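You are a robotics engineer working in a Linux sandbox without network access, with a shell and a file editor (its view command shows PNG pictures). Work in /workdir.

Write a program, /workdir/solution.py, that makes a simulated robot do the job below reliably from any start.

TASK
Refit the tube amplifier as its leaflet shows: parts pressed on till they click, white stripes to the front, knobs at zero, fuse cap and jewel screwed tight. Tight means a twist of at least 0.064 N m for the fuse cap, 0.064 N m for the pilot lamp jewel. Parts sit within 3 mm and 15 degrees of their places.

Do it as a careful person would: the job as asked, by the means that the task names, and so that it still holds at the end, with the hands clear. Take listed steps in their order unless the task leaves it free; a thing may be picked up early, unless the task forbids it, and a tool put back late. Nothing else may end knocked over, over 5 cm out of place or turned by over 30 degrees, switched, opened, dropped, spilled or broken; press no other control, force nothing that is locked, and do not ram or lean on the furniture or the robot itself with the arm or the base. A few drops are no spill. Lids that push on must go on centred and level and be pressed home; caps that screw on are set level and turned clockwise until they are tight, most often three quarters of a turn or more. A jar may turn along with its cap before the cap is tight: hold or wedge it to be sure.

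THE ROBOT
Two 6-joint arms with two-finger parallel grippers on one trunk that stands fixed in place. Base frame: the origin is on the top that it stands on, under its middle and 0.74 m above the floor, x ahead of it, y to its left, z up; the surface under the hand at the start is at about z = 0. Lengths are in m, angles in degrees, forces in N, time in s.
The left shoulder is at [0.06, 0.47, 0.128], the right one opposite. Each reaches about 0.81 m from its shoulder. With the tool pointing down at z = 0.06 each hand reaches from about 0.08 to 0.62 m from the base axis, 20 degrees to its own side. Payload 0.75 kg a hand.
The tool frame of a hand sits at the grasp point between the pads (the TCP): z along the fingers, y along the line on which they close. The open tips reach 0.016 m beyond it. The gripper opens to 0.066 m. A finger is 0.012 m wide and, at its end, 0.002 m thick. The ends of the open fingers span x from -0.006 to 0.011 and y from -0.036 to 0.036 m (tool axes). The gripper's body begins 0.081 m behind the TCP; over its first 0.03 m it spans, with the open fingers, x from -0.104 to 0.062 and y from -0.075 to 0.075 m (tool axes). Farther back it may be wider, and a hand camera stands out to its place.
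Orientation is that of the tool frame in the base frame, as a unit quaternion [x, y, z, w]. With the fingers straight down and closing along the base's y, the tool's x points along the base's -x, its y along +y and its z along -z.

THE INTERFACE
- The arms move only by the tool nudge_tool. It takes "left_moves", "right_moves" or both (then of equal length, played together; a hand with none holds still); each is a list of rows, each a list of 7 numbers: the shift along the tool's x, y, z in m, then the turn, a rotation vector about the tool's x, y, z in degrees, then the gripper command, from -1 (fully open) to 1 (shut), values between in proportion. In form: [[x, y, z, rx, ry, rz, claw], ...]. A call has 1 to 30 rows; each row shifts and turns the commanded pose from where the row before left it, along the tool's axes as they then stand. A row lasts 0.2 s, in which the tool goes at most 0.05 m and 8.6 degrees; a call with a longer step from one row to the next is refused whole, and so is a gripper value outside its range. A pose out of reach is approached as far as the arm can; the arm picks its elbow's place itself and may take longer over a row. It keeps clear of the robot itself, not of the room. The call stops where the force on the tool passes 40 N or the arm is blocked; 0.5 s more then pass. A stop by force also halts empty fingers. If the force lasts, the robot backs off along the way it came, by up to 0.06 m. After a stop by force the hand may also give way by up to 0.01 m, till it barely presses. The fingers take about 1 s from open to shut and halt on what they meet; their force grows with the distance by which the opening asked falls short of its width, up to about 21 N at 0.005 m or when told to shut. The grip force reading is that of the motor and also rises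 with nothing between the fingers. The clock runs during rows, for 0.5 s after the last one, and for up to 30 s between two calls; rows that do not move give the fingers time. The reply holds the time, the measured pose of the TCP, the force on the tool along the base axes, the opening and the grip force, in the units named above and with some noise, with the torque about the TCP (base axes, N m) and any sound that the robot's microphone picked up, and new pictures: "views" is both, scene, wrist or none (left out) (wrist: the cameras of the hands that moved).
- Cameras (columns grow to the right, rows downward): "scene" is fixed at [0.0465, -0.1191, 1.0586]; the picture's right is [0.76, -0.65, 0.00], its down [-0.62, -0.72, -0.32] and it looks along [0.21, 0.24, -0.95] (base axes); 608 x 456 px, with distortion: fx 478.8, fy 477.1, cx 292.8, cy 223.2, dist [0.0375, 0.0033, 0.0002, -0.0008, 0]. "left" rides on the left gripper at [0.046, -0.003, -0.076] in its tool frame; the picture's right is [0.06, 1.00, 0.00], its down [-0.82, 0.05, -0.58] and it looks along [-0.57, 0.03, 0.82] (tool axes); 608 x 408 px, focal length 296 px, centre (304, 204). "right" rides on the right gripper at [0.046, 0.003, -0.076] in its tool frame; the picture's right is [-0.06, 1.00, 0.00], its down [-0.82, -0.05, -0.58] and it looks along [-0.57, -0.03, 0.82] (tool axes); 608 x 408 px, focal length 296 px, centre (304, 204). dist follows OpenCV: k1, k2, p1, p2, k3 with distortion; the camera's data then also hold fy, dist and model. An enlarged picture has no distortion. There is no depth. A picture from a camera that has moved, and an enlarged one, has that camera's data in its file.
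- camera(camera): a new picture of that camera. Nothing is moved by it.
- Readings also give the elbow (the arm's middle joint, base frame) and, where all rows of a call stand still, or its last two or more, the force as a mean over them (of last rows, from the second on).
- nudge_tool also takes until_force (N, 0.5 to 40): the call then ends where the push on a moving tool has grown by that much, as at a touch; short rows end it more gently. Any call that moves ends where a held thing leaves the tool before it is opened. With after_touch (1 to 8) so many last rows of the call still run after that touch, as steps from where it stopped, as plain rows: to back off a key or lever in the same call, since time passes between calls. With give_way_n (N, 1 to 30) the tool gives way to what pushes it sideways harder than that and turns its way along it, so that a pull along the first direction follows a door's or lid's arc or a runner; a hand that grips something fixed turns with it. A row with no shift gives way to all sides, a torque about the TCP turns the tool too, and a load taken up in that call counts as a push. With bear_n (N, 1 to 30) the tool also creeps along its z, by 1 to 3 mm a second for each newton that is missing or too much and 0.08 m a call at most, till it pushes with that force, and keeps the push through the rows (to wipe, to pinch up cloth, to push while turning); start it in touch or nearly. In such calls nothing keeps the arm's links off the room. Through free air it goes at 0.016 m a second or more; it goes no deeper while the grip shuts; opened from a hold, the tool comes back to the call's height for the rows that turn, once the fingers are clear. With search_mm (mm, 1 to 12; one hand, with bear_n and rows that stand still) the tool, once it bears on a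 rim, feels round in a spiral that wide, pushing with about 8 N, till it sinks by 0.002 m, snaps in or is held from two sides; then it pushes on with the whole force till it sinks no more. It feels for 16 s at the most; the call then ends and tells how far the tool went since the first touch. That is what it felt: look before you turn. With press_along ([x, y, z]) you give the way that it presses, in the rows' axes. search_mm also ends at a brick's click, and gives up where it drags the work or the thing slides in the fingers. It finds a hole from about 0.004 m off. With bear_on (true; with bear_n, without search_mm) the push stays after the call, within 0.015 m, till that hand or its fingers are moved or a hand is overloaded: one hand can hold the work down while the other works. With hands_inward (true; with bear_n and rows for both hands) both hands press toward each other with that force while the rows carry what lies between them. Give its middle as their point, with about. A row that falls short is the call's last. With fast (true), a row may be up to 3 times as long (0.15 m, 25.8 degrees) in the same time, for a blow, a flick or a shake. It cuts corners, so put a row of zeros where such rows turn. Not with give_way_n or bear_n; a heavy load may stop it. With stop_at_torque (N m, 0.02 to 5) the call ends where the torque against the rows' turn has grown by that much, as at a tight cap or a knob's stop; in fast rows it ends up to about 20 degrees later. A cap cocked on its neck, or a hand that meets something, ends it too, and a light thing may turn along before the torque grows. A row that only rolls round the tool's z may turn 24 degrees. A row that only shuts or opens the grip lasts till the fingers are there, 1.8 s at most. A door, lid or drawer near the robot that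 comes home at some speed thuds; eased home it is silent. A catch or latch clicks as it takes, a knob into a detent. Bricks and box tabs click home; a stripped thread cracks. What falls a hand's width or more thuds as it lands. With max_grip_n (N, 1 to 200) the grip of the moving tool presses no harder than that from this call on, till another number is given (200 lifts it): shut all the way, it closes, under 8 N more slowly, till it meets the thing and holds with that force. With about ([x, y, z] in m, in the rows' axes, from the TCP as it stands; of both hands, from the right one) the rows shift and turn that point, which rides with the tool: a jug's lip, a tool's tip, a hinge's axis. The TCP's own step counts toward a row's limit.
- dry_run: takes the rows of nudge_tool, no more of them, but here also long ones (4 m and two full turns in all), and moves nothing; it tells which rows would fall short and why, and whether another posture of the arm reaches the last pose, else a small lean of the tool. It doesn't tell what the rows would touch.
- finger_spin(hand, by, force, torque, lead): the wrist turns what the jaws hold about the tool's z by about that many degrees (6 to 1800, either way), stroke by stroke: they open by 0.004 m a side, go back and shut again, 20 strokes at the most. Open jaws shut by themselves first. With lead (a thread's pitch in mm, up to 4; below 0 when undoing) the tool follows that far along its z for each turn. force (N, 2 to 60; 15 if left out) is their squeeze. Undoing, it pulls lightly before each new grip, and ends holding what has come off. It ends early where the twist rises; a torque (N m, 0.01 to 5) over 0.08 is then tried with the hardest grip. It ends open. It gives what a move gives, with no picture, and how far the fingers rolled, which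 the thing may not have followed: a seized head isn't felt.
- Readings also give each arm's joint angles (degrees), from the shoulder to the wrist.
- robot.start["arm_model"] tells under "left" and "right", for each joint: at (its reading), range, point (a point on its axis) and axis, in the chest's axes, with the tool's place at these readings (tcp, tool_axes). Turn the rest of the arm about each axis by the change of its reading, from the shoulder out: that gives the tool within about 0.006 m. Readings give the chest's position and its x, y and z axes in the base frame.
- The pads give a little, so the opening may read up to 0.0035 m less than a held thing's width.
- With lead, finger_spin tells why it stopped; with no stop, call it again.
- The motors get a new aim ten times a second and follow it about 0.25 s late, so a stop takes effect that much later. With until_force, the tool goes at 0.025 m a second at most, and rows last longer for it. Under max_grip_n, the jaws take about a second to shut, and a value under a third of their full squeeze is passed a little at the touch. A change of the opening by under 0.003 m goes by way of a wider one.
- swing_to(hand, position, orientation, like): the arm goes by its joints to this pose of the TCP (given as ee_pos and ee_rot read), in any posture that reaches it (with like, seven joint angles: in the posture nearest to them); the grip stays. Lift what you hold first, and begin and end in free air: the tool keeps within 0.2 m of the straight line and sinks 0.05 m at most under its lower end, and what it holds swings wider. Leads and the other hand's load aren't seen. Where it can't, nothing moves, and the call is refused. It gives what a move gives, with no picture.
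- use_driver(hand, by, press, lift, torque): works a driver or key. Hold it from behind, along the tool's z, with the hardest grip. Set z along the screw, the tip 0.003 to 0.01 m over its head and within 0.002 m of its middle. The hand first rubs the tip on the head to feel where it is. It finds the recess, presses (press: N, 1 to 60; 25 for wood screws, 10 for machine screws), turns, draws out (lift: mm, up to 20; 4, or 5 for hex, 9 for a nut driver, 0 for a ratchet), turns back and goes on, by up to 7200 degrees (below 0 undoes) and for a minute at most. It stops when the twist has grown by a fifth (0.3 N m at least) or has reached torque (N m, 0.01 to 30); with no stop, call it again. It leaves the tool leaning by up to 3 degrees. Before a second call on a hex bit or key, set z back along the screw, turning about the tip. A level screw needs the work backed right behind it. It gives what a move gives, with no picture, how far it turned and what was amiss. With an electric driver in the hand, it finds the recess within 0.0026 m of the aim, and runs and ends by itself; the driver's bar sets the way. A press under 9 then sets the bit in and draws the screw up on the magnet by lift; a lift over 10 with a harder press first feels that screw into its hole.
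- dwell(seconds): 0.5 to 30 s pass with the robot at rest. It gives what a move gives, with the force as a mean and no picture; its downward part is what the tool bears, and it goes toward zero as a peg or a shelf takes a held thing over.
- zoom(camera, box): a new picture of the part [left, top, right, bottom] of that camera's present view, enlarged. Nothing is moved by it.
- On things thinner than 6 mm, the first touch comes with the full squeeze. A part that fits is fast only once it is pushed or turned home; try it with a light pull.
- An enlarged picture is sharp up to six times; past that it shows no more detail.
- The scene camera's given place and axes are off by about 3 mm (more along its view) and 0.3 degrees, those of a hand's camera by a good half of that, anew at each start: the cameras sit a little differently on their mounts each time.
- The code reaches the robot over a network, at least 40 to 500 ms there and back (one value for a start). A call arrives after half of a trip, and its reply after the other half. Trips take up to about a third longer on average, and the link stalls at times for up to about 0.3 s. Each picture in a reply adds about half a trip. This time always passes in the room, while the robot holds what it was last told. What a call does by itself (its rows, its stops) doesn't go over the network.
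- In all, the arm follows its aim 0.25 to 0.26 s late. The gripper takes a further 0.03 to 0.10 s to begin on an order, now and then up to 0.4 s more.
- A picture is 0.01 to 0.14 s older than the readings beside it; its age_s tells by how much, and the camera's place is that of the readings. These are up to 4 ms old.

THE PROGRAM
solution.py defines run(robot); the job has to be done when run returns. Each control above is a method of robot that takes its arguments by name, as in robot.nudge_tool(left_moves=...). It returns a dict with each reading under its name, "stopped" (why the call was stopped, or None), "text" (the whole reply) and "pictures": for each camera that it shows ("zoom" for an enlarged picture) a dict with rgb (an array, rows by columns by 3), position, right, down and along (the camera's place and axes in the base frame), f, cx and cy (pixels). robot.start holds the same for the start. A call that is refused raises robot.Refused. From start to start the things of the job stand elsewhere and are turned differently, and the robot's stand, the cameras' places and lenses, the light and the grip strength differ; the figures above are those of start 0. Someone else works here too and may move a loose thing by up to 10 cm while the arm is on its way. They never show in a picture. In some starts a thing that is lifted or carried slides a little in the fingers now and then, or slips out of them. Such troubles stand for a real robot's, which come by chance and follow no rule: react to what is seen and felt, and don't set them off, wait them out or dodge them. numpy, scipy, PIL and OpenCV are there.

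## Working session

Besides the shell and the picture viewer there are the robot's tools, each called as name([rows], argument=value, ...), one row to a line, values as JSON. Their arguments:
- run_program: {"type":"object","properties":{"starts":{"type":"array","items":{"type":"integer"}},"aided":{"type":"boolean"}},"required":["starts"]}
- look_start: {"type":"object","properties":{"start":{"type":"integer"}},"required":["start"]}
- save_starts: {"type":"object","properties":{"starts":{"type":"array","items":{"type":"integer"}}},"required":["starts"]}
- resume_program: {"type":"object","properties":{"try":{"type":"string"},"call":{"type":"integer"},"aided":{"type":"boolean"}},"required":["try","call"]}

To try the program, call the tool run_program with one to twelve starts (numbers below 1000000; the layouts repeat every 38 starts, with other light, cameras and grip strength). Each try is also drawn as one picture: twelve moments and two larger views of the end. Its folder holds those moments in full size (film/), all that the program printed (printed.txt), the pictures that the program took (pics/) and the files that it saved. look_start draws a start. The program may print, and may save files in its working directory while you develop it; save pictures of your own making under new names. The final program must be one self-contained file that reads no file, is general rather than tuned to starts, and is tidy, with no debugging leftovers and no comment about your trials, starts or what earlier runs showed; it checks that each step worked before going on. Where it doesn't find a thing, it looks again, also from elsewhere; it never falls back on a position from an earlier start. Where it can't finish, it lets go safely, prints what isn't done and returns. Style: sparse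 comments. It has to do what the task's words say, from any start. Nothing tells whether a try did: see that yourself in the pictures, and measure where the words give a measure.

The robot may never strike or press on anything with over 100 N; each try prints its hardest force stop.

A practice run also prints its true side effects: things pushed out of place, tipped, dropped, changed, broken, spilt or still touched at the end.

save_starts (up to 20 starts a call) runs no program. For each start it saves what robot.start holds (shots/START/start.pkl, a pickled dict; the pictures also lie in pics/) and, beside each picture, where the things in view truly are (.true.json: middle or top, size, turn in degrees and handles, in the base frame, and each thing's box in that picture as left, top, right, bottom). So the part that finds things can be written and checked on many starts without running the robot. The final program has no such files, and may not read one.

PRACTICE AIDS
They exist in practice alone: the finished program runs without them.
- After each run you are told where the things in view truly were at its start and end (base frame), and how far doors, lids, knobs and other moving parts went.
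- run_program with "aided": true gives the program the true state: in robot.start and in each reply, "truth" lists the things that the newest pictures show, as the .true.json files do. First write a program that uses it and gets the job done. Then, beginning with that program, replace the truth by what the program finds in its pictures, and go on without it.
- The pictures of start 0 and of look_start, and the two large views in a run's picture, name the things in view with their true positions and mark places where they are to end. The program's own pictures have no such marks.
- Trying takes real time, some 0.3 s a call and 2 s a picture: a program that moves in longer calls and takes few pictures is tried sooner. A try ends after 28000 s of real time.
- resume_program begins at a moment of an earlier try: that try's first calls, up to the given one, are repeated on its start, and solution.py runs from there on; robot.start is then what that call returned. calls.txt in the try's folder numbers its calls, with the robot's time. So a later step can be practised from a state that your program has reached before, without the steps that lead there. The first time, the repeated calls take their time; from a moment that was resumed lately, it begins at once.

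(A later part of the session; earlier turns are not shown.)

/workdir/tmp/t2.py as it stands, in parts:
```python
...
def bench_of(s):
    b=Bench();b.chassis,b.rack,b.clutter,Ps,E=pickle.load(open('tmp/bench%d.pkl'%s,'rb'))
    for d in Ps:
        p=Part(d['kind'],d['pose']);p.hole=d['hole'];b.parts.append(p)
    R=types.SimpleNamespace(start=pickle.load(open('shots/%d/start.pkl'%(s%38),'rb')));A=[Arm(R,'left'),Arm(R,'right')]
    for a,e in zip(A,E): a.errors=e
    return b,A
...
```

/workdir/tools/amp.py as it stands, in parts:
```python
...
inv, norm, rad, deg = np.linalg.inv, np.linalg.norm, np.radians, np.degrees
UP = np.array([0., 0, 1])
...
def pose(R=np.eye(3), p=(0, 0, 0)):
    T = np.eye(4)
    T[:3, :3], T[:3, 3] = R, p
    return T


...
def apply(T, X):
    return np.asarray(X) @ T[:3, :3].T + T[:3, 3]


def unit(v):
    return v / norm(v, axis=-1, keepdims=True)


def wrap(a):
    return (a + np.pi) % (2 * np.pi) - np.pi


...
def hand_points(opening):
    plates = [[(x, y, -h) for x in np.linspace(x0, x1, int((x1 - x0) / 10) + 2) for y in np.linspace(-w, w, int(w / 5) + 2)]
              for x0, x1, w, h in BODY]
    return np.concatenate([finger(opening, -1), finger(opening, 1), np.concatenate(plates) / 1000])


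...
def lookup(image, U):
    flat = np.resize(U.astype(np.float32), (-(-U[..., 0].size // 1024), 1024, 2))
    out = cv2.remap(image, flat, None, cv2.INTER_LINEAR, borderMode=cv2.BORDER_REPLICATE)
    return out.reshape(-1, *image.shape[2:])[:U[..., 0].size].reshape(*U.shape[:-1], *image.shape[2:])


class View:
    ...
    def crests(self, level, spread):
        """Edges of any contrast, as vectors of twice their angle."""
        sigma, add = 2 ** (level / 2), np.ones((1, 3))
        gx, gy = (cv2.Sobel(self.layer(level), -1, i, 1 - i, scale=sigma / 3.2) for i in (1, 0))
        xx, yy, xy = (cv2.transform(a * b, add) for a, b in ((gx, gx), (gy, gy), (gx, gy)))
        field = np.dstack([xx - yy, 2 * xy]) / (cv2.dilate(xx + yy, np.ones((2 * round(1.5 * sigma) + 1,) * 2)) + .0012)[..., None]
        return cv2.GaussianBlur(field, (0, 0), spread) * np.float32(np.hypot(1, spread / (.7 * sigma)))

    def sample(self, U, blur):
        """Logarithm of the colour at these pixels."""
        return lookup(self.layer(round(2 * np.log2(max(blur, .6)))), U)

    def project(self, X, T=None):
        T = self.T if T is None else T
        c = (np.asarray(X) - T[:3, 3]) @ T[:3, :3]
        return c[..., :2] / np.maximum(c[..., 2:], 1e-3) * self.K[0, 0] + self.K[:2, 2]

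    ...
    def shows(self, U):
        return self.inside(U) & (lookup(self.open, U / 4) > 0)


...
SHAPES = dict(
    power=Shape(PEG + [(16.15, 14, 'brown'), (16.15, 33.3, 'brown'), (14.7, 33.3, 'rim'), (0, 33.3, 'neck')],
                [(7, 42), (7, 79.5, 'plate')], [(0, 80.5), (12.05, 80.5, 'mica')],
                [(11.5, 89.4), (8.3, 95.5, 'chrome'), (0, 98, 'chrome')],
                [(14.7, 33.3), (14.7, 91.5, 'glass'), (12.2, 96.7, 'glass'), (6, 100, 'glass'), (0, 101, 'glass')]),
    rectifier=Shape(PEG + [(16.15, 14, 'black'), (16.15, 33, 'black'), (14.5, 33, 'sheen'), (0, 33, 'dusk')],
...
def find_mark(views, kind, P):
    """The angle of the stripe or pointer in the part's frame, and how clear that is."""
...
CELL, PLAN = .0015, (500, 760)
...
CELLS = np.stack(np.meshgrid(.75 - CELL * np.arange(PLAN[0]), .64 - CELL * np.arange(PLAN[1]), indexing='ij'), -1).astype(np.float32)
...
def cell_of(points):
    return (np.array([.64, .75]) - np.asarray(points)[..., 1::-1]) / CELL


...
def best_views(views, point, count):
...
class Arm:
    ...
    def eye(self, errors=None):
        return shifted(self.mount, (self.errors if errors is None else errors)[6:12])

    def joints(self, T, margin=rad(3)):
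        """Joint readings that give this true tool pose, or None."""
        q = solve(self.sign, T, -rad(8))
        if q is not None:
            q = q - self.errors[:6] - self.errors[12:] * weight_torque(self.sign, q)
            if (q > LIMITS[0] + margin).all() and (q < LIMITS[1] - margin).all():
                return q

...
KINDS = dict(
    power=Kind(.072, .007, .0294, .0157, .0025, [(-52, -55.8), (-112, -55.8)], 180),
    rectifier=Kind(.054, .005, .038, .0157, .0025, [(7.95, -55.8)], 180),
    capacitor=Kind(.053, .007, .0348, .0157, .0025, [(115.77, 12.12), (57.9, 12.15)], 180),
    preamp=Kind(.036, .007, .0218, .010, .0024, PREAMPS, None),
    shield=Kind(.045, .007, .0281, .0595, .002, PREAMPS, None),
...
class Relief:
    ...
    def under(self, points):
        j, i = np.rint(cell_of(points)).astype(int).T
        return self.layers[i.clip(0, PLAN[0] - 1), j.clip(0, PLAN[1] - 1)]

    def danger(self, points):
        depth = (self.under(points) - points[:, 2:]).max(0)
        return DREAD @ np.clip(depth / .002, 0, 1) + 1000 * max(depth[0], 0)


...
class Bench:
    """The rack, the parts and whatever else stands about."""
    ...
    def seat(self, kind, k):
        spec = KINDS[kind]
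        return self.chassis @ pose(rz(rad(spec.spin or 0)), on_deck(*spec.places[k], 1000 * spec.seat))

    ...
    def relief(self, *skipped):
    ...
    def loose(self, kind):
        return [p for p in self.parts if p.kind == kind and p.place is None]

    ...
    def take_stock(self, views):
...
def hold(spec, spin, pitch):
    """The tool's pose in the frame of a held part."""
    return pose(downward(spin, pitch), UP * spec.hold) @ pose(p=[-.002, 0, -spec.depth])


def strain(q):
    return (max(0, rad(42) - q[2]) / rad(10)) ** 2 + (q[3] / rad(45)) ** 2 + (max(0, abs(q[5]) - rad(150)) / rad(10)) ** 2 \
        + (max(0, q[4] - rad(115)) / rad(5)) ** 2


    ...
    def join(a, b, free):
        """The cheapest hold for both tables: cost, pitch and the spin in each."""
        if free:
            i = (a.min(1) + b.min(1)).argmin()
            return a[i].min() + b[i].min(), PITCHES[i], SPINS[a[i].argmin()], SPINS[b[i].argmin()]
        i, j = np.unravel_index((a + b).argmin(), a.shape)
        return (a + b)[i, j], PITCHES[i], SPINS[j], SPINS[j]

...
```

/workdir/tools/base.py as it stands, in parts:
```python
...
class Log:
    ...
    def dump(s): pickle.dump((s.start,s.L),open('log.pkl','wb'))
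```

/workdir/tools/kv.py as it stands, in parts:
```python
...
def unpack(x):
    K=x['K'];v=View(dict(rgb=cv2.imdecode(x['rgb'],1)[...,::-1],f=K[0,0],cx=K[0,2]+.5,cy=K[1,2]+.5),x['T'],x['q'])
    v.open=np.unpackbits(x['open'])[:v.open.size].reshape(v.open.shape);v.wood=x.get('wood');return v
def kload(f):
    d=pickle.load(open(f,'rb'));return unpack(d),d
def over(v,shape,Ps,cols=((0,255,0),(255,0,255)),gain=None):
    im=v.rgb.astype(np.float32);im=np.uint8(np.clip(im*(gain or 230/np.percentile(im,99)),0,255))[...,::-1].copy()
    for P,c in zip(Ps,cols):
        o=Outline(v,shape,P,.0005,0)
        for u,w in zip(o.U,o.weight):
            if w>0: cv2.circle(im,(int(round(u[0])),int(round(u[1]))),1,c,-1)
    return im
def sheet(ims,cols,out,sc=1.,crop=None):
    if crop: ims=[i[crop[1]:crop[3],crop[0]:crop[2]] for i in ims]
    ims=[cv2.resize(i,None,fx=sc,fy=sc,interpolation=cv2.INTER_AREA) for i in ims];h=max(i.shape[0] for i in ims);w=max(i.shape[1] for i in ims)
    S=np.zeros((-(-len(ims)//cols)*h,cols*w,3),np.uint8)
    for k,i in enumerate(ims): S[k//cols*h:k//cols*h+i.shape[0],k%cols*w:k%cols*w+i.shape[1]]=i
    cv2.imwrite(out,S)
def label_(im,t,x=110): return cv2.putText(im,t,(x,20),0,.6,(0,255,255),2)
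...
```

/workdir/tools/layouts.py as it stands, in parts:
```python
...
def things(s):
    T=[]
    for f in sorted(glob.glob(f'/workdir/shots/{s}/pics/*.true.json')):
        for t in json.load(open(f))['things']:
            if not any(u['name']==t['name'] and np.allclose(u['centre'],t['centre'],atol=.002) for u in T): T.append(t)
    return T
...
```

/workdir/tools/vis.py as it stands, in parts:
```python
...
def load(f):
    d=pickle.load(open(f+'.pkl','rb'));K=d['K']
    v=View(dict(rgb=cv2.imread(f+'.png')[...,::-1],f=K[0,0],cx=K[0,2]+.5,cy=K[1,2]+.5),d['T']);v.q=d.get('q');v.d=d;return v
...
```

```bash
cd /workdir; python - <<'E'
import sys; sys.path.insert(0,'tools')
from layouts import *
import json
for s in (9,11,6,16,29):
    for t in things(s):
        if t['name'] in('pilot bulb',) or (s in (16,29) and 'capac' in t['name']): print(s,json.dumps(t)[:330])
print([ (s,[round(t['centre'][2],4) for t in things(s) if t['name']=='pilot bulb']) for s in range(38)])
for n in ('pilot lamp jewel','fuse cap','amplifier knob','tube shield','filter capacitor','cartridge fuse'):
    from collections import Counter
    print(n,Counter(round(t['centre'][2],3) for s in range(38) for t in things(s) if t['name']==n))
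E
```

```text
16 {"name": "filter capacitor", "centre": [0.193, 0.086, 0.038], "size": [0.035, 0.035, 0.076], "yaw": 143.0, "tilt": 0, "foot_top_z": [0.0, 0.076]}
16 {"name": "filter capacitor", "centre": [0.223, 0.369, 0.017], "size": [0.035, 0.035, 0.076], "yaw": 104.0, "tilt": 90, "foot_top_z": [-0.003, 0.037]}
29 {"name": "filter capacitor", "centre": [0.487, 0.313, 0.038], "size": [0.035, 0.035, 0.076], "yaw": -84.0, "tilt": 0, "foot_top_z": [0.0, 0.076], "box": [284, 162, 308, 202]}
29 {"name": "filter capacitor", "centre": [0.145, 0.285, 0.017], "size": [0.035, 0.035, 0.076], "yaw": 111.0, "tilt": 90, "foot_top_z": [-0.003, 0.037]}
[(0, []), (1, []), (2, []), (3, []), (4, []), (5, []), (6, []), (7, []), (8, []), (9, []), (10, []), (11, []), (12, []), (13, []), (14, []), (15, []), (16, []), (17, []), (18, []), (19, []), (20, []), (21, []), (22, []), (23, []), (24, []), (25, []), (26, []), (27, []), (28, []), (29, []), (30, [0.014]), (31, []), (32, []), (33, []), (34, []), (35, []), (36, []), (37, [])]
pilot lamp jewel Counter()
fuse cap Counter()
amplifier knob Counter({0.01: 163})
tube shield Counter({0.032: 112})
filter capacitor Counter({0.038: 73, 0.017: 2, 0.044: 1})
cartridge fuse Counter({0.02: 28})
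```

```bash
cd /workdir; python tools/kv.py 4 .8 runs/029_start123/k*ex_bulb* runs/029_start125/k*ex_bulb* runs/029_start120/k*ex_bulb* runs/029_start124/k*ex_cap.* ; grep -A3 "=== bulb" runs/029_start12[35]/dev.txt | cut -c1-150
```

```text
runs/029_start123/dev.txt:===== bulb 0 left cost 2.2 pitch -8 [0.33 0.4  0.  ]  t 1125
runs/029_start123/dev.txt-examine bulb [ 0.   -1.72 -2.54  0.15] score 0.28
runs/029_start123/dev.txt-TROUBLE the bulb is not where it was seen
runs/029_start123/dev.txt-SURVEY k059 34 views; missing [] scores [0.71 0.68 0.65 0.64 0.62 0.71 0.62 0.5 ]
runs/029_start123/dev.txt:===== bulb 0 left cost 2.3 pitch -8 [0.33 0.4  0.  ]  t 1221
runs/029_start123/dev.txt-examine bulb [ 0.   -1.52 -1.27 -0.05] score 0.33
runs/029_start123/dev.txt-grip bulb w 0.0 [ 0.22 -0.05 -0.82 -0.58 -0.21 -1.88]
runs/029_start123/dev.txt-TROUBLE the bulb was missed
--
runs/029_start125/dev.txt:===== bulb 0 left cost 2.0 pitch 8 [0.26 0.27 0.  ]  t 708
runs/029_start125/dev.txt-examine bulb [ 0.    0.01 -1.32 -0.2 ] score 0.29
runs/029_start125/dev.txt-TROUBLE the bulb is not where it was seen
runs/029_start125/dev.txt-SURVEY k051 34 views; missing [] scores [0.71 0.67 0.67 0.66 0.65 0.7  0.65 0.4 ]
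runs/029_start125/dev.txt:===== bulb 0 left cost 2.7 pitch -8 [0.27 0.27 0.  ]  t 786
runs/029_start125/dev.txt-examine bulb [ 0.   -0.29 -4.54  0.01] score 0.30
runs/029_start125/dev.txt-TROUBLE the bulb is not where it was seen
runs/029_start125/dev.txt-===== fuse 0 left cost 6.8 pitch -16 [0.31 0.24 0.  ]  t 808
```

View /workdir/tmp/a.png

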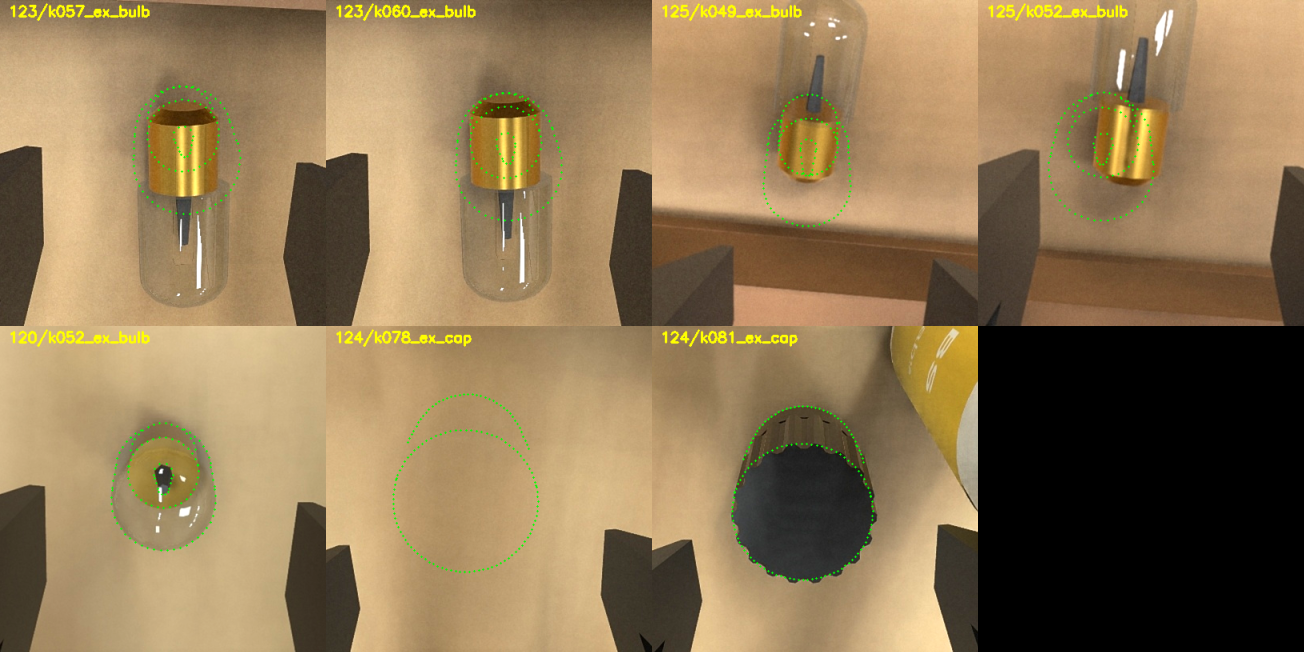

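```bash
cd /workdir; ls runs/029_start123/k*capacitor*; grep "=== cap 0" runs/029_start12[24]/dev.txt; python - <<'E'
import sys; sys.path.insert(0,'tools')
from kv import *
ims=[]
for f in sorted(glob.glob('runs/029_start123/k*capacitor*'))[5:]:
    v,d=kload(f);a,c=find_mark([v],'capacitor',d['P']);im=over(v,SHAPES['capacitor'],[d['P']])
    u=v.project(apply(d['P'],[.02,0,.076]));cv2.circle(im,tuple(np.int32(u)),4,(0,0,255),-1)
    ims.append(label_(im,'%s %.0f %.2f'%(f[-26:-14],deg(wrap(a)),c)))
sheet(ims,5,'tmp/a.png',.7,crop=(100,0,508,408))
E
```

```text
runs/029_start123/k014_ex_capacitor.pkl
runs/029_start123/k015_held_capacitor.pkl
runs/029_start123/k016_held_capacitor.pkl
runs/029_start123/k017_held_capacitor.pkl
runs/029_start123/k018_done_capacitor.pkl
runs/029_start123/k019_ex_capacitor.pkl
runs/029_start123/k020_held_capacitor.pkl
runs/029_start123/k021_ex_capacitor.pkl
runs/029_start123/k022_ex_capacitor.pkl
runs/029_start123/k023_held_capacitor.pkl
runs/029_start123/k024_held_capacitor.pkl
runs/029_start123/k025_held_capacitor.pkl
runs/029_start123/k026_held_capacitor.pkl
runs/029_start123/k027_held_capacitor.pkl
runs/029_start123/k028_done_capacitor.pkl
runs/029_start122/dev.txt:===== cap 0 right cost 7.0 pitch 0 [ 0.41 -0.19  0.  ]  t 1273
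runs/029_start122/dev.txt:===== cap 0 right cost 12.9 pitch 0 [ 0.33 -0.24  0.  ]  t 1350
runs/029_start124/dev.txt:===== cap 0 right cost 7.9 pitch 0 [ 0.4  -0.27  0.  ]  t 1586
runs/029_start124/dev.txt:===== cap 0 right cost 10.9 pitch 0 [ 0.49 -0.29  0.  ]  t 1677
```

View /workdir/tmp/a.png

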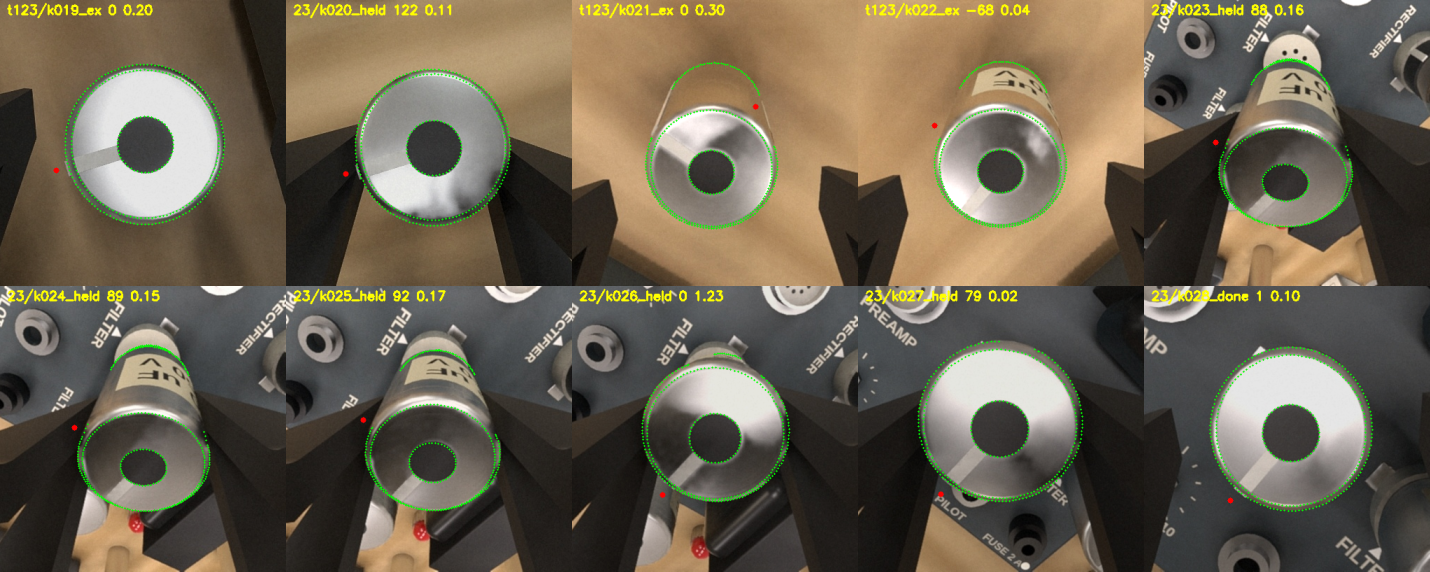

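```bash
cd /workdir; python - <<'E'
import re,glob,numpy as np
NUM=r'-?\d+\.\d*'
for f in sorted(glob.glob('runs/029_*/dev.txt')):
    out=[];prev='';n=0
    for l in open(f):
        if l.startswith('====='): kind=l.split()[1];n=0;prev=''
        v=[float(x) for x in re.findall(NUM,l)]
        if l.startswith('refit'):
            n+=1
            if (abs(v[5])>(2.4 if n==1 else 1) or abs(v[3])>(2.6 if n==1 else 1.2) or abs(v[1])>2.5): out.append('%s#%d%s(%.0f° %.1f %.1f)'%(kind[:5],n,'p' if prev=='plunge' else '',v[1],v[3],v[5]))
        if l.startswith(('plunge','pnp','grip')): prev=l.split()[0]
    print(f[14:17],' '.join(out))
E
```

```text
114 
115 
116 knob#3p(3° 0.6 -0.3)
117 knob#3p(3° 0.7 -0.2)
118 
119 capac#1(-1° 0.9 -3.6)
120 shiel#1(-0° -3.2 0.4) jewel#4p(-1° -0.3 2.4) jewel#5p(-1° -0.1 2.0) jewel#6p(-2° -1.1 1.1) jewel#8p(-1° -1.2 1.7) jewel#9p(-2° -4.5 7.2)
121 capac#4p(2° 1.7 -0.9)
122 
123 capac#3p(-4° -3.3 -0.4) capac#4p(-10° -7.9 -2.7)
124 jewel#3p(-1° -2.1 0.1) jewel#4p(-2° -1.8 -0.3) knob#1(-1° -2.6 0.3)
125 
```

```bash
cd /workdir; cat > tmp/mk1.py <<'E'
import sys; sys.path.insert(0,'tools')
from kv import *
def mark2(views,P,lv=.00015,sp=.0003):
    angles=np.arange(360)*np.pi/180;out=np.c_[np.cos(angles),np.sin(angles),0*angles];side=np.cross(UP,out);total=np.zeros(360)
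    for view in views:
        scale=view.K[0,0]/norm(apply(P,UP*.076)-view.T[:3,3])
        field=view.crests(round(2*np.log2(max(lv*scale,.9))),round(max(sp*scale,1))/2)
        es=[]
        for k in(-1,1):
            X=np.linspace(.0075,.0145,10)[:,None,None]*out+.076*UP+k*.0015*side
            U=view.project(apply(P,X));t=unit(view.project(apply(P,X+1e-4*out))-U);x,y=-t[...,1],t[...,0]
            s=lookup(field,U);es.append((np.minimum(s[...,0]*(x*x-y*y)+s[...,1]*2*x*y,1)*view.shows(U)).mean(0))
        total+=np.sqrt(np.prod(np.clip(es,0,None),0))+.2*np.sum(es,0)
    best=total.argmax();off=wrap(angles-angles[best])
    return deg(wrap(angles[best])),total[best],total[np.abs(off)>rad(25)].max()
R=[]
for f in sorted(glob.glob('runs/029_*/k*capacitor*')):
    v,d=kload(f);a,c=find_mark([v],'capacitor',d['P']);r=mark2([v],d['P']);R.append((*r,deg(wrap(a)),c))
    if abs(r[0])>6 or r[1]-r[2]<.25: print(f[14:-14],'new %.0f %.2f %.2f  old %.0f %.2f'%R[-1])
R=np.array(R);print(len(R),np.percentile(R[:,1]-R[:,2],[0,5,25,50]),(np.abs(R[:,3])>6).sum(),np.percentile(R[:,4],[0,5,25,50]))
E
python tmp/mk1.py
```

```text
114/k015_held new 104 1.29 0.98  old -1 0.14
114/k016_held new -88 1.29 1.20  old -1 0.15
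114/k017_held new -90 1.34 1.20  old -1 0.05
114/k018_done new -100 1.22 0.99  old -1 0.52
114/k020_held new 0 0.94 0.83  old -0 1.28
114/k021_held new 66 0.96 0.95  old -0 1.33
114/k022_held new 66 0.98 0.97  old -0 1.36
115/k014_ex new 0 1.00 0.81  old 0 0.43
115/k022_done new -38 0.57 0.54  old 19 0.02
116/k014_ex new 0 0.52 0.37  old 0 0.80
116/k019_ex new 86 0.73 0.58  old 1 0.08
117/k015_ex new 0 0.79 0.75  old 0 0.26
117/k021_held new -45 0.48 0.47  old -0 0.07
117/k022_held new -45 0.61 0.46  old 1 0.03
117/k023_done new 1 0.62 0.54  old -75 0.03
119/k014_ex new 3 0.91 0.67  old -130 0.07
119/k015_held new 71 1.20 1.07  old 95 0.24
119/k016_held new 75 1.29 1.11  old 101 0.15
119/k017_done new 2 1.09 1.08  old 2 0.10
119/k019_held new 67 0.95 0.86  old 0 1.35
119/k020_held new 0 0.85 0.84  old -0 1.33
120/k014_ex new 0 0.68 0.52  old 0 1.65
120/k018_ex new -4 0.75 0.66  old -4 0.08
120/k019_held new 64 0.49 0.48  old -71 0.00
120/k020_held new 54 0.53 0.40  old -72 0.08
120/k021_held new 50 0.57 0.52  old -73 0.06
120/k022_done new -24 0.53 0.45  old -8 0.03
121/k014_ex new 93 0.53 0.43  old 0 0.25
122/k023_held new -4 0.52 0.47  old -4 0.50
122/k024_ex new -154 0.84 0.60  old -25 0.01
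122/k025_held new 0 0.85 0.84  old 0 1.21
122/k026_held new 77 0.84 0.83  old 0 1.20
123/k014_ex new 0 0.54 0.42  old -0 2.48
123/k020_held new 0 0.47 0.45  old 122 0.11
123/k021_ex new 88 0.73 0.53  old 0 0.30
123/k022_ex new 25 0.63 0.62  old -68 0.04
123/k023_held new 85 0.94 0.37  old 88 0.16
123/k024_held new 86 0.92 0.30  old 89 0.15
123/k025_held new 85 0.90 0.45  old 92 0.17
123/k026_held new 144 1.19 0.81  old 0 1.23
123/k027_held new 135 1.15 0.98  old 79 0.02
125/k019_ex new 1 0.72 0.64  old 0 1.17
130 [0.   0.01 0.19 0.47] 19 [0.   0.02 0.16 0.46]
```

```bash
cd /workdir; cat > tmp/mk2.py <<'E'
import sys; sys.path.insert(0,'tools')
from kv import *
ims=[]
for n in '114/k015 114/k016 114/k021 115/k022 116/k019 117/k021 119/k014 119/k015 119/k019 120/k018 120/k019 120/k022 121/k014 122/k024 123/k022 123/k027'.split():
    v,d=kload(glob.glob('runs/029_start'+n+'*')[0]);y,x=np.mgrid[-100:100,-100:100]*.00018
    im=lookup(v.rgb,v.project(apply(d['P'],np.dstack([x,-y,0*x+.076]))))
    ims.append(label_(np.ascontiguousarray(im[...,::-1]),n,0))
sheet(ims,8,'tmp/a.png',.9)
E
python tmp/mk2.py
```

```text
(no output)
```

View /workdir/tmp/a.png

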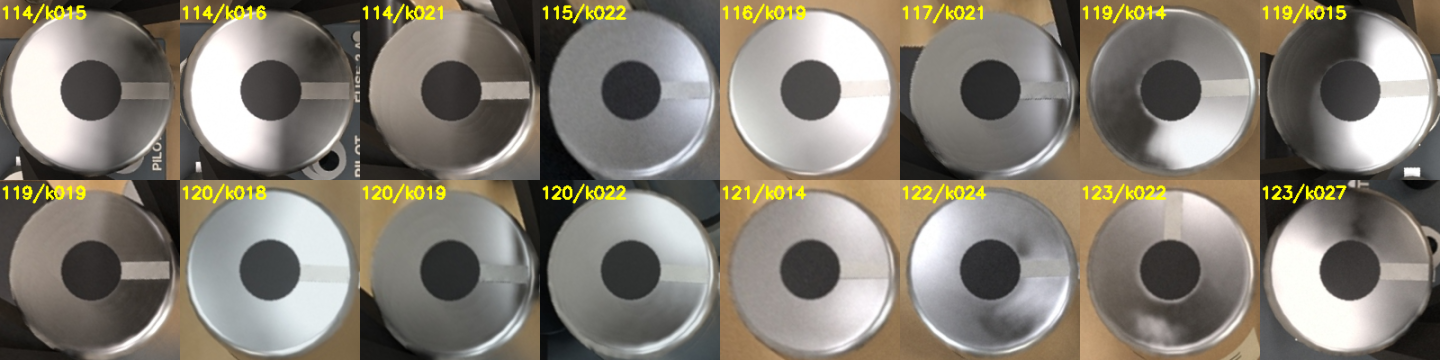

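```bash
cd /workdir; cat > tmp/mk1.py <<'E'
import sys; sys.path.insert(0,'tools')
from kv import *
def mark2(views,P,offs,eps,blur=.00015,mode=0):
    angles=np.arange(360)*np.pi/180;out=np.c_[np.cos(angles),np.sin(angles),0*angles];side=np.cross(UP,out);total=np.zeros(360)
    for view in views:
        scale=view.K[0,0]/norm(apply(P,UP*.076)-view.T[:3,3])
        X=np.linspace(.0075,.0145,12)[:,None,None]*out+.076*UP
        o=np.r_[-np.array(offs)[::-1],offs]/1000
        S=np.array([view.sample(view.project(apply(P,X+k*side)),blur*scale) for k in o]).reshape(6,3,4,360,3).mean(2)
        d=norm(np.diff(S,axis=0),axis=-1)
        if mode==0: t=(np.sqrt(d[1]*d[3])/(eps+d[0]+d[2]+d[4])).mean(0)
        if mode==1: t=(np.sqrt(d[1]/(eps+d[0]+d[2])*d[3]/(eps+d[2]+d[4]))).mean(0)
        if mode==2: t=(np.log1p(d[1]/(eps+d[0]+d[2]))+np.log1p(d[3]/(eps+d[2]+d[4]))).mean(0)
        total+=t
    best=total.argmax();off=wrap(angles-angles[best])
    return deg(wrap(angles[best])),total[best],total[np.abs(off)>rad(25)].max()
D=[(f,*kload(f)) for f in sorted(glob.glob('runs/029_*/k*capacitor*'))]
for offs,eps,blur,mode in [((1,2.2,3.4),.02,.00015,0),((1,2.2,3.4),.02,.00015,1),((1,2.2,3.4),.04,.00015,1),((1,2.2,3.4),.02,.00015,2),((1.1,2.1,3.1),.02,.0001,2),((.8,2.4,3.6),.02,.0002,2)]:
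    R=[]
    for f,v,d in D:
        r=mark2([v],d['P'],offs,eps,blur,mode);a=r[0]
        if '123/k02' in f and f[-20:].split('_')[0][-1] in '12345' or '123/k021' in f or '123/k022' in f: a=a-88 if a>60 else a
        R.append((a,*r[1:]))
    R=np.array(R);bad=np.abs(R[:,0])>7
    print(offs,eps,blur,mode,'bad',[(D[i][0][14:22],int(R[i,0])) for i in np.where(bad)[0]],'true',np.percentile(R[:,1],[0,5,25,50]),'false',np.percentile(R[:,2],[50,90,100]),'ratio',np.percentile(R[:,1]/R[:,2],[0,5,25]))
E
python tmp/mk1.py
```

```text
(1, 2.2, 3.4) 0.02 0.00015 0 bad [('115/k020', 129), ('115/k021', -16), ('116/k014', 24), ('116/k018', 18), ('121/k014', -152), ('123/k018', 17)] true [0.38 0.65 1.49 2.44] false [0.42 0.58 0.96] ratio [1.01 1.24 3.42]
(1, 2.2, 3.4) 0.02 0.00015 1 bad [('116/k018', 18)] true [0.56 1.32 2.51 3.79] false [0.58 0.84 1.27] ratio [1.06 1.59 4.17]
(1, 2.2, 3.4) 0.04 0.00015 1 bad [('116/k018', 18)] true [0.48 1.12 1.99 2.84] false [0.45 0.66 1.14] ratio [1.12 1.6  4.31]
(1, 2.2, 3.4) 0.02 0.00015 2 bad [('115/k021', -16)] true [1.16 1.88 2.51 3.1 ] false [0.91 1.2  1.53] ratio [1.29 1.69 2.57]
(1.1, 2.1, 3.1) 0.02 0.0001 2 bad [] true [1.09 1.66 2.35 2.82] false [0.84 1.1  1.39] ratio [1.13 1.67 2.5 ]
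(0.8, 2.4, 3.6) 0.02 0.0002 2 bad [] true [1.27 2.1  2.84 3.44] false [1.14 1.52 1.93] ratio [1.17 1.47 2.33]
```

```bash
cd /workdir; cat tools/surv.py | head -30; cat tmp/t.py; cat tmp/t2.py; python - <<'E'
import sys; sys.path.insert(0,'tools')
from kv import *
from layouts import things
for t in things(1):
    if 'leaf' in t['name'] or 'shield' in t['name']: print(t)
d=pickle.load(open('runs/029_start115/k001_survey.pkl','rb'));V=[unpack(x) for x in d['views']]
vs=best_views(V,np.array([.648,-.257,.03]),4)
sheet([v.rgb[...,::-1] for v in vs],2,'tmp/a.png',1)
E
```

```text
import sys,glob; sys.path.insert(0,'/workdir/tools')
from vis import *
from layouts import things
def survey(s,run='*'):
    f=sorted(glob.glob(f'/workdir/runs/{run}_start{s}/survey.pkl'))[-1];d=pickle.load(open(f,'rb'));V=[]
    for x in d['views']:
        K=x['K'];v=View(dict(rgb=cv2.imdecode(x['rgb'],1),f=K[0,0],cx=K[0,2]+.5,cy=K[1,2]+.5),x['T'],x['q']);v.side,v.tag=x['side'],x['tag'];V.append(v)
    d['views']=V;d['dir']=f.rsplit('/',1)[0];return d
def ortho(v,z=0,s=1.,xr=(0,720),yr=(-450,620)):
    xs=np.arange(xr[1],xr[0],-1/s);ys=np.arange(yr[1],yr[0],-1/s)
    X=np.stack(np.broadcast_arrays(xs[:,None]/1000,ys[None]/1000,z),-1);U=v.project(X).astype(np.float32)
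    return cv2.remap(v.rgb,U[...,0],U[...,1],cv2.INTER_LINEAR),v.inside(U)
def mosaic(V,**k):
    out=None
    for v in V:
        im,m=ortho(v,**k)
        if out is None: out=np.zeros_like(im)
        out[m]=im[m]
    return out
SUR=[38,39,40,41,42,43,44,45,46,47,48,49,1,13,16,23]
PRINT=Print()
def prepared(s,run='*'):
    d=survey(s,run);V=d['views'];C=d['chassis']
    for v in V:
        if v.side!='scene':
            k=0 if v.side=='left' else 1;H=v.T@inv(shifted(d['mounts'][k],d['errors'][k][6:12]))
            for sd in(-1,1): v.cover(apply(H,finger(.066,sd)))
    deck=[v for v in V if v.tag=='deck'][0];f=PRINT.locate(deck,inv(C)@deck.T,doubt=[.006,.004]) or PRINT.locate(deck,inv(C)@deck.T,True,doubt=[.006,.004])
    d['ok']=f is not None
    if f:
import sys; sys.path.insert(0,'/workdir/tools')
from surv import *
o=[]
for s in map(int,sys.argv[1:]):
    t0=time.time();d=prepared(s);V=[v for v in d['views'] if v.side!='scene' or d['ok']]
    b=Bench();b.chassis=d['chassis'];b.take_stock(V);pickle.dump((b.chassis,b.rack,b.clutter,[p.__dict__|dict(shape=None,spec=None) for p in b.parts],d['errors']),open('tmp/bench%d.pkl'%s,'wb'))
    txt='%d n=%d minscore '%(s,len(b.parts))+' '.join('%.2f'%min([p.score for p in b.loose(k)]+[9]) for k in('capacitor','shield','knob','jewel','cap','bulb'))+' marks'
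    for p in b.parts:
        if p.kind in MARKS:
            T=[t for t in things(s%38) if KIND.get(t['name'])==p.kind and norm(np.array(t['centre'][:2])-p.pose[:2,3])<.02]
            if T: txt+=' %s%.0f%.0s'%(p.kind[0],deg(wrap(np.arctan2(p.pose[1,0],p.pose[0,0])-rad(T[0]['yaw']-90))),0)
    print(txt,'%.0fs'%(time.time()-t0));o.append(cv2.applyColorMap(np.uint8(np.sqrt(b.relief().layers[...,0].clip(0,.3)/.3)*255),cv2.COLORMAP_JET))
tile(o,4,'tmp/a%s.png'%sys.argv[1],sc=.55)
import resource;print(resource.getrusage(0).ru_maxrss/1024,'MB')
import sys,types; sys.path.insert(0,'/workdir/tools')
from surv import *
def bench_of(s):
    b=Bench();b.chassis,b.rack,b.clutter,Ps,E=pickle.load(open('tmp/bench%d.pkl'%s,'rb'))
    for d in Ps:
        p=Part(d['kind'],d['pose']);p.hole=d['hole'];b.parts.append(p)
    R=types.SimpleNamespace(start=pickle.load(open('shots/%d/start.pkl'%(s%38),'rb')));A=[Arm(R,'left'),Arm(R,'right')]
    for a,e in zip(A,E): a.errors=e
    return b,A
if __name__=='__main__':
  for s in map(int,sys.argv[1:]):
    t0=time.time();b,A=bench_of(s);txt=str(s)
    for kind,spec in KINDS.items():
        txt+=' |'+kind[:4]
        for k in range(len(spec.places)):
            txt+=' '
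            for _ in range(3):
                if not b.loose(kind): break
                m=plan(b,A,b.loose(kind),k);txt+='%s%.0f:%.0f'%(m.arm.side[0].upper(),deg(m.pitch),m.cost);m.part.pose=m.goal;m.part.hole=None;m.part.place=m.place
                if m.place is not None: break
                txt+='>'
    print(txt,'%.0fs'%(time.time()-t0),flush=True)
{'name': 'tube shield', 'centre': [0.453, -0.285, 0.032], 'size': [0.029, 0.028, 0.063], 'yaw': 81.0, 'tilt': 0, 'foot_top_z': [0.0, 0.063]}
{'name': 'tube shield', 'centre': [0.648, -0.258, 0.032], 'size': [0.029, 0.028, 0.063], 'yaw': 99.0, 'tilt': 0, 'foot_top_z': [0.0, 0.063], 'box': [0, 297, 10, 317]}
{'name': 'tube shield', 'centre': [0.507, -0.089, 0.032], 'size': [0.029, 0.028, 0.063], 'yaw': -129.0, 'tilt': 0, 'foot_top_z': [0.0, 0.063], 'box': [69, 222, 118, 261]}
```

View /workdir/tmp/a.png

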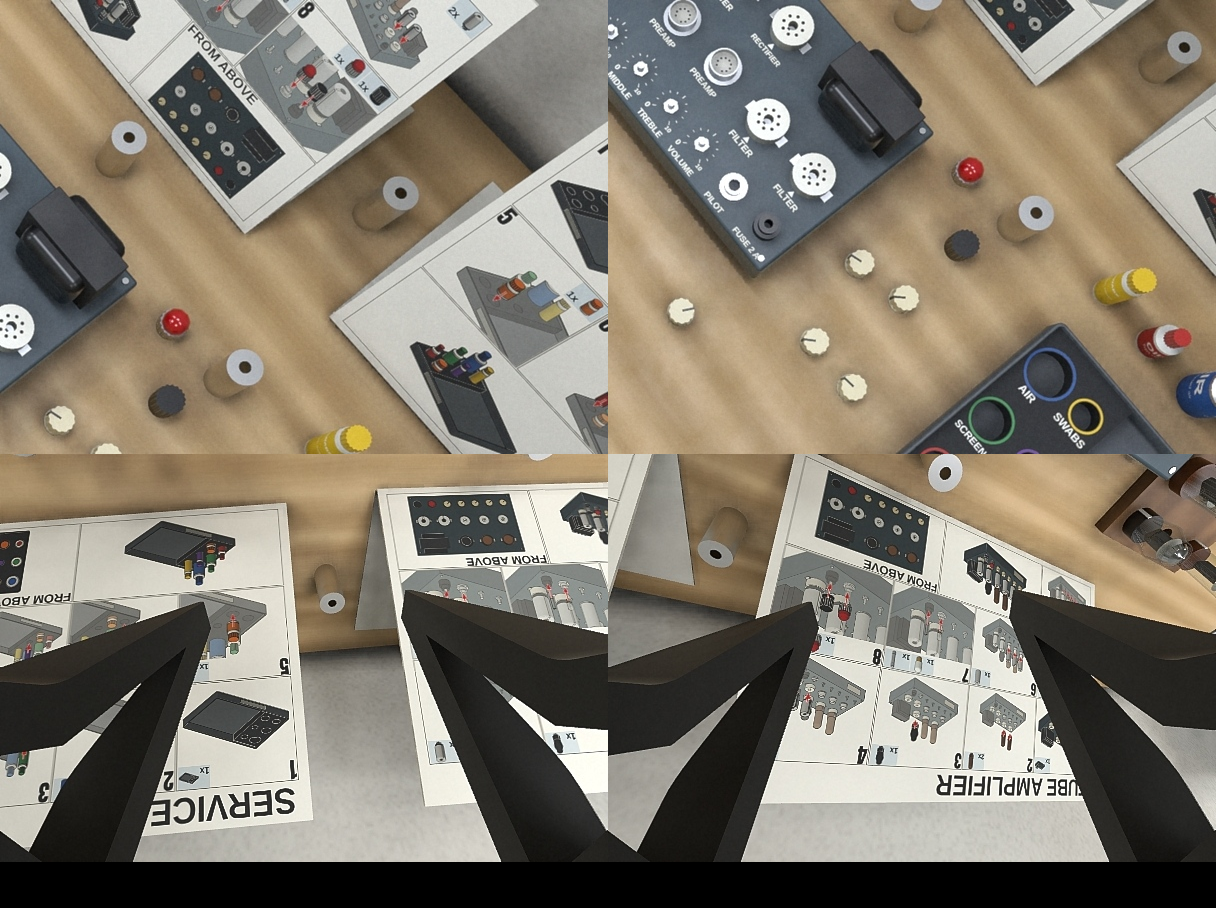

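```bash
cd /workdir; cat > tools/sv.py <<'E'
import sys,types; sys.path.insert(0,'/workdir/tools')
from kv import *
import amp
from layouts import things
def load_survey(f):
    d=pickle.load(open(f,'rb'));V=[unpack(x) for x in d['views']];b=Bench();b.chassis=d['chassis'];s=int(f.split('start')[1].split('/')[0])
    R=types.SimpleNamespace(start=pickle.load(open('/workdir/shots/%d/start.pkl'%(s%38),'rb')));A=[Arm(R,'left'),Arm(R,'right')]
    for a,e in zip(A,d['errors']): a.errors=e
    return b,V,A,d
E
python - <<'E'
import sys; sys.path.insert(0,'tools')
from sv import *
b,V,A,d=load_survey('runs/029_start115/k001_survey.pkl');b.take_stock(V)
pickle.dump((b.chassis,b.rack,b.clutter,[p.__dict__|dict(shape=None,spec=None) for p in b.parts],d['errors']),open('tmp/bench115.pkl','wb'))
p=max(b.loose('shield'),key=lambda p:p.pose[0,3]);print(p.pose[:3,3])
for q in b.loose('shield'):
    if q is not p: b.parts.remove(q)
rel=b.relief(p);H=rel.layers[...,0]
for x in (.54,.56,.58,.62,.65):
    i=int(round((.75-x)/CELL));row=H[i];ys=CELLS[0,:,1];m=(row<.002)&(np.abs(ys+.257)<.08);print(x,ys[m].min(),ys[m].max(),H[i,np.abs(ys+.19).argmin()],H[i,np.abs(ys+.33).argmin()])
for hh,dep,op in ((.045,.007,.040),(.045,.011,.036),(.054,.011,.036),(.054,.012,.034)):
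  for pit in (56,64,72,80,88):
    best=[]
    for spin in range(-30,31,2):
        sp=KINDS['shield']._replace(hold=hh,depth=dep);T=p.pose@hold(sp,rad(spin),rad(pit));q=A[1].joints(T)
        if q is not None: best.append((round(rel.danger(apply(T,hand_points(op))),1),spin,round(strain(q),1)))
    print(hh,dep,op,pit,min(best) if best else None)
E
```

```text
[ 0.65 -0.26  0.  ]
0.54 -0.3365 -0.1775 0.0 0.0
0.56 -0.3365 -0.209 0.008308429 0.0
0.58 -0.296 -0.209 0.06920851 0.05219996
0.62 -0.296 -0.2105 0.18230844 0.16529989
0.65 -0.296 -0.212 0.26930854 0.25229996
0.045 0.007 0.04 56 (np.float64(183.3), -6, np.float64(2.9))
0.045 0.007 0.04 64 (np.float64(173.4), -6, np.float64(4.9))
0.045 0.007 0.04 72 (np.float64(190.6), -8, np.float64(6.1))
0.045 0.007 0.04 80 (np.float64(240.8), -16, np.float64(5.9))
0.045 0.007 0.04 88 (np.float64(262.7), -20, np.float64(6.1))
0.045 0.011 0.036 56 (np.float64(151.5), -4, np.float64(3.1))
0.045 0.011 0.036 64 (np.float64(137.7), -4, np.float64(5.2))
0.045 0.011 0.036 72 (np.float64(165.4), -8, np.float64(6.1))
0.045 0.011 0.036 80 (np.float64(214.8), -14, np.float64(6.2))
0.045 0.011 0.036 88 (np.float64(249.6), -20, np.float64(6.1))
0.054 0.011 0.036 56 (np.float64(142.5), -4, np.float64(2.9))
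0.054 0.011 0.036 64 (np.float64(128.7), -4, np.float64(5.0))
0.054 0.011 0.036 72 (np.float64(156.4), -8, np.float64(6.0))
0.054 0.011 0.036 80 (np.float64(205.8), -14, np.float64(6.1))
0.054 0.011 0.036 88 (np.float64(240.6), -20, np.float64(6.1))
0.054 0.012 0.034 56 (np.float64(129.8), -4, np.float64(2.9))
0.054 0.012 0.034 64 (np.float64(104.8), -4, np.float64(5.0))
0.054 0.012 0.034 72 (np.float64(153.4), -8, np.float64(6.0))
0.054 0.012 0.034 80 (np.float64(201.2), -14, np.float64(6.1))
0.054 0.012 0.034 88 (np.float64(236.3), -20, np.float64(6.1))
```

```bash
cd /workdir; python - <<'E'
import sys; sys.path.insert(0,'tools');sys.path.insert(0,'tmp')
from t2 import *
b,A=bench_of(115)
p=max(b.loose('shield'),key=lambda p:p.pose[0,3])
for q in b.loose('shield'):
    if q is not p: b.parts.remove(q)
rel=b.relief(p)
for pit,spin in ((56,-4),(64,-4),(72,-4),(80,-4)):
    sp=KINDS['shield']._replace(hold=.054,depth=.012);T=p.pose@hold(sp,rad(spin),rad(pit));pts=hand_points(.034);X=apply(T,pts);dep=rel.under(X)[:,0]-X[:,2]
    print(pit,(dep>0).sum(),[(tuple(np.int32(pts[i]*1000).tolist()),tuple(np.int32(X[i]*1000).tolist()),int(dep[i]*1000)) for i in np.argsort(-dep)[:(dep>0).sum()][::max(1,(dep>0).sum()//4)]])
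im=cv2.applyColorMap(np.uint8(np.sqrt(rel.layers[...,0].clip(0,.3)/.3)*255),cv2.COLORMAP_JET)
T=p.pose@hold(sp,rad(-4),rad(64))
for u in cell_of(apply(T,pts)): im[int(u[1]),int(u[0])]=255
cv2.imwrite('tmp/a.png',cv2.resize(im[20:300,470:740],None,fx=2.5,fy=2.5,interpolation=0))
E
```

```text
56 11 [((-21, -41, -36), (620, -297, 100), 69), ((-10, -42, -40), (611, -297, 93), 45), ((2, -42, -40), (603, -296, 82), 39), ((2, -44, -45), (599, -298, 85), 23), ((-18, -44, -55), (602, -298, 108), 9), ((-8, -44, -55), (597, -297, 99), 0)]
64 7 [((-23, -42, -40), (611, -297, 99), 44), ((-10, -42, -40), (605, -297, 87), 38), ((-25, -44, -45), (607, -298, 103), 27), ((-11, -44, -45), (601, -298, 90), 22), ((2, -44, -45), (595, -297, 78), 17), ((16, -44, -45), (589, -297, 66), 12), ((30, -44, -45), (583, -296, 53), 7)]
72 7 [((-23, -42, -40), (605, -297, 94), 32), ((-10, -42, -40), (601, -296, 81), 31), ((30, -44, -45), (584, -297, 44), 20), ((16, -44, -45), (588, -297, 58), 15), ((2, -44, -45), (592, -297, 71), 15), ((-11, -44, -45), (597, -297, 84), 15), ((-25, -44, -45), (601, -298, 97), 15)]
80 7 [((30, -44, -45), (586, -297, 36), 33), ((16, -44, -45), (588, -297, 49), 24), ((2, -44, -45), (590, -297, 63), 19), ((-11, -44, -45), (593, -297, 76), 14), ((22, 44, -65), (574, -208, 47), 5), ((-25, -44, -45), (595, -297, 90), 5), ((12, 44, -65), (575, -208, 57), 0)]
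```

View /workdir/tmp/a.png

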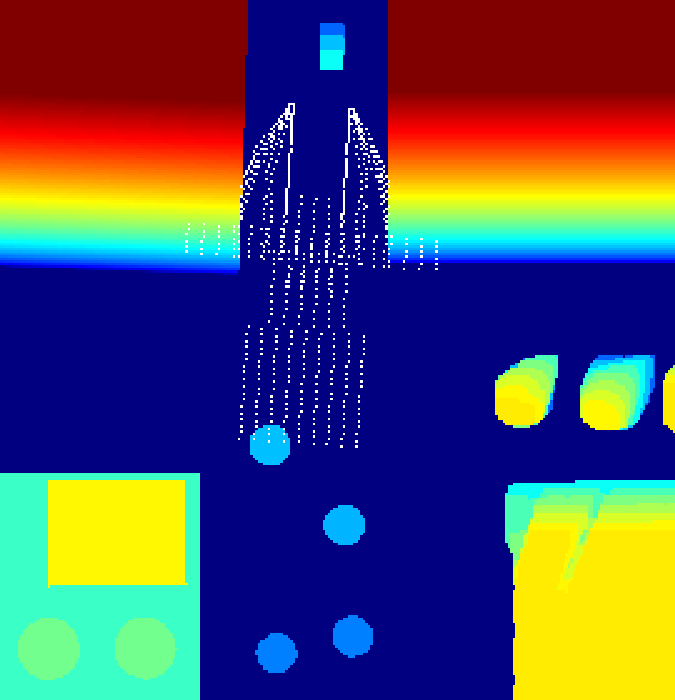

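```bash
cd /workdir; python - <<'E'
import sys; sys.path.insert(0,'tools')
from amp import *
b=Bench();b.chassis=np.eye(4)
def clear(X):
    o=[]
    for kind,k,r,h in (('capacitor',0,.0174,.0785),('capacitor',1,.0174,.0785),('fuse',0,.011,.02),('fuse',0,.0032,.033),('shield',0,.014,.065),('knob',4,.004,.0147)):
        c=b.seat(kind,k)[:2,3];d=norm(X[:,:2]-c,axis=1)-r;z=X[:,2]-h
        o.append(np.where((d>0)&(z>0),np.hypot(d,z),np.maximum(d,z)).min()*1000)
    return np.array(o)
for kind in('jewel','cap'):
  sp=KINDS[kind];S=b.seat(kind,0)
  for op in (.0236,.0286,.0316):
    print(kind,op,' '.join('%d:%.0f/%.0f'%(a,*(lambda c:(c[:2].min(),c[2:4].min() if kind=='jewel' else 0))(clear(apply(S@hold(sp,rad(a),0),hand_points(op))))) for a in list(range(-40,41,10))+list(range(140,221,10))))
E
grep -h "roll range" runs/029_*/dev.txt | tr '\n' ';'; for s in 116 118 124; do grep -A200 "===== jewel" runs/029_start$s/dev.txt | grep -m1 "check jewel"; done
```

```text
jewel 0.0236 -40:-1/10 -30:-3/9 -20:0/9 -10:7/11 0:12/11 10:5/10 20:1/9 30:1/8 40:6/9 140:-1/9 150:-4/8 160:-1/9 170:6/10 180:11/11 190:4/11 200:0/9 210:1/9 220:6/10
jewel 0.0286 -40:-4/9 -30:-5/7 -20:-0/7 -10:7/8 0:12/9 10:5/8 20:-1/7 30:-1/7 40:3/8 140:-4/8 150:-6/7 160:-1/7 170:6/8 180:11/9 190:4/8 200:-1/7 210:-2/7 220:3/9
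jewel 0.0316 -40:-5/8 -30:-6/6 -20:-0/6 -10:7/7 0:12/7 10:5/7 20:-1/5 30:-3/6 40:2/8 140:-5/8 150:-7/6 160:-1/5 170:6/7 180:11/7 190:4/7 200:-2/6 210:-3/6 220:2/8
cap 0.0236 -40:-3/0 -30:1/0 -20:7/0 -10:11/0 0:12/0 10:15/0 20:12/0 30:10/0 40:6/0 140:-3/0 150:0/0 160:6/0 170:10/0 180:11/0 190:14/0 200:11/0 210:9/0 220:5/0
cap 0.0286 -40:-3/0 -30:2/0 -20:6/0 -10:10/0 0:13/0 10:16/0 20:12/0 30:10/0 40:6/0 140:-4/0 150:1/0 160:6/0 170:9/0 180:12/0 190:15/0 200:11/0 210:9/0 220:5/0
cap 0.0316 -40:-4/0 -30:2/0 -20:7/0 -10:10/0 0:13/0 10:16/0 20:12/0 30:10/0 40:6/0 140:-5/0 150:1/0 160:6/0 170:9/0 180:12/0 190:15/0 200:11/0 210:9/0 220:5/0
roll range 12 10;roll range 22 42;roll range 5 20;roll range 22 20;roll range 12 10;roll range 20 45;roll range 18 12;roll range 37 0;roll range 12 7;roll range 22 45;roll range 18 52;roll range 5 20;roll range 28 45;roll range 12 7;roll range 12 28;roll range 12 52;roll range 0 18;roll range 15 30;roll range 45 28;check jewel [-0.53  0.25  1.63] score 0.53  heard: pop cpu 61
check jewel [-0.62  0.56 -0.18] score 0.50  heard: pop cpu 61
check jewel [-0.88 -1.19 -2.24] score 0.52  heard: pop cpu 65
```

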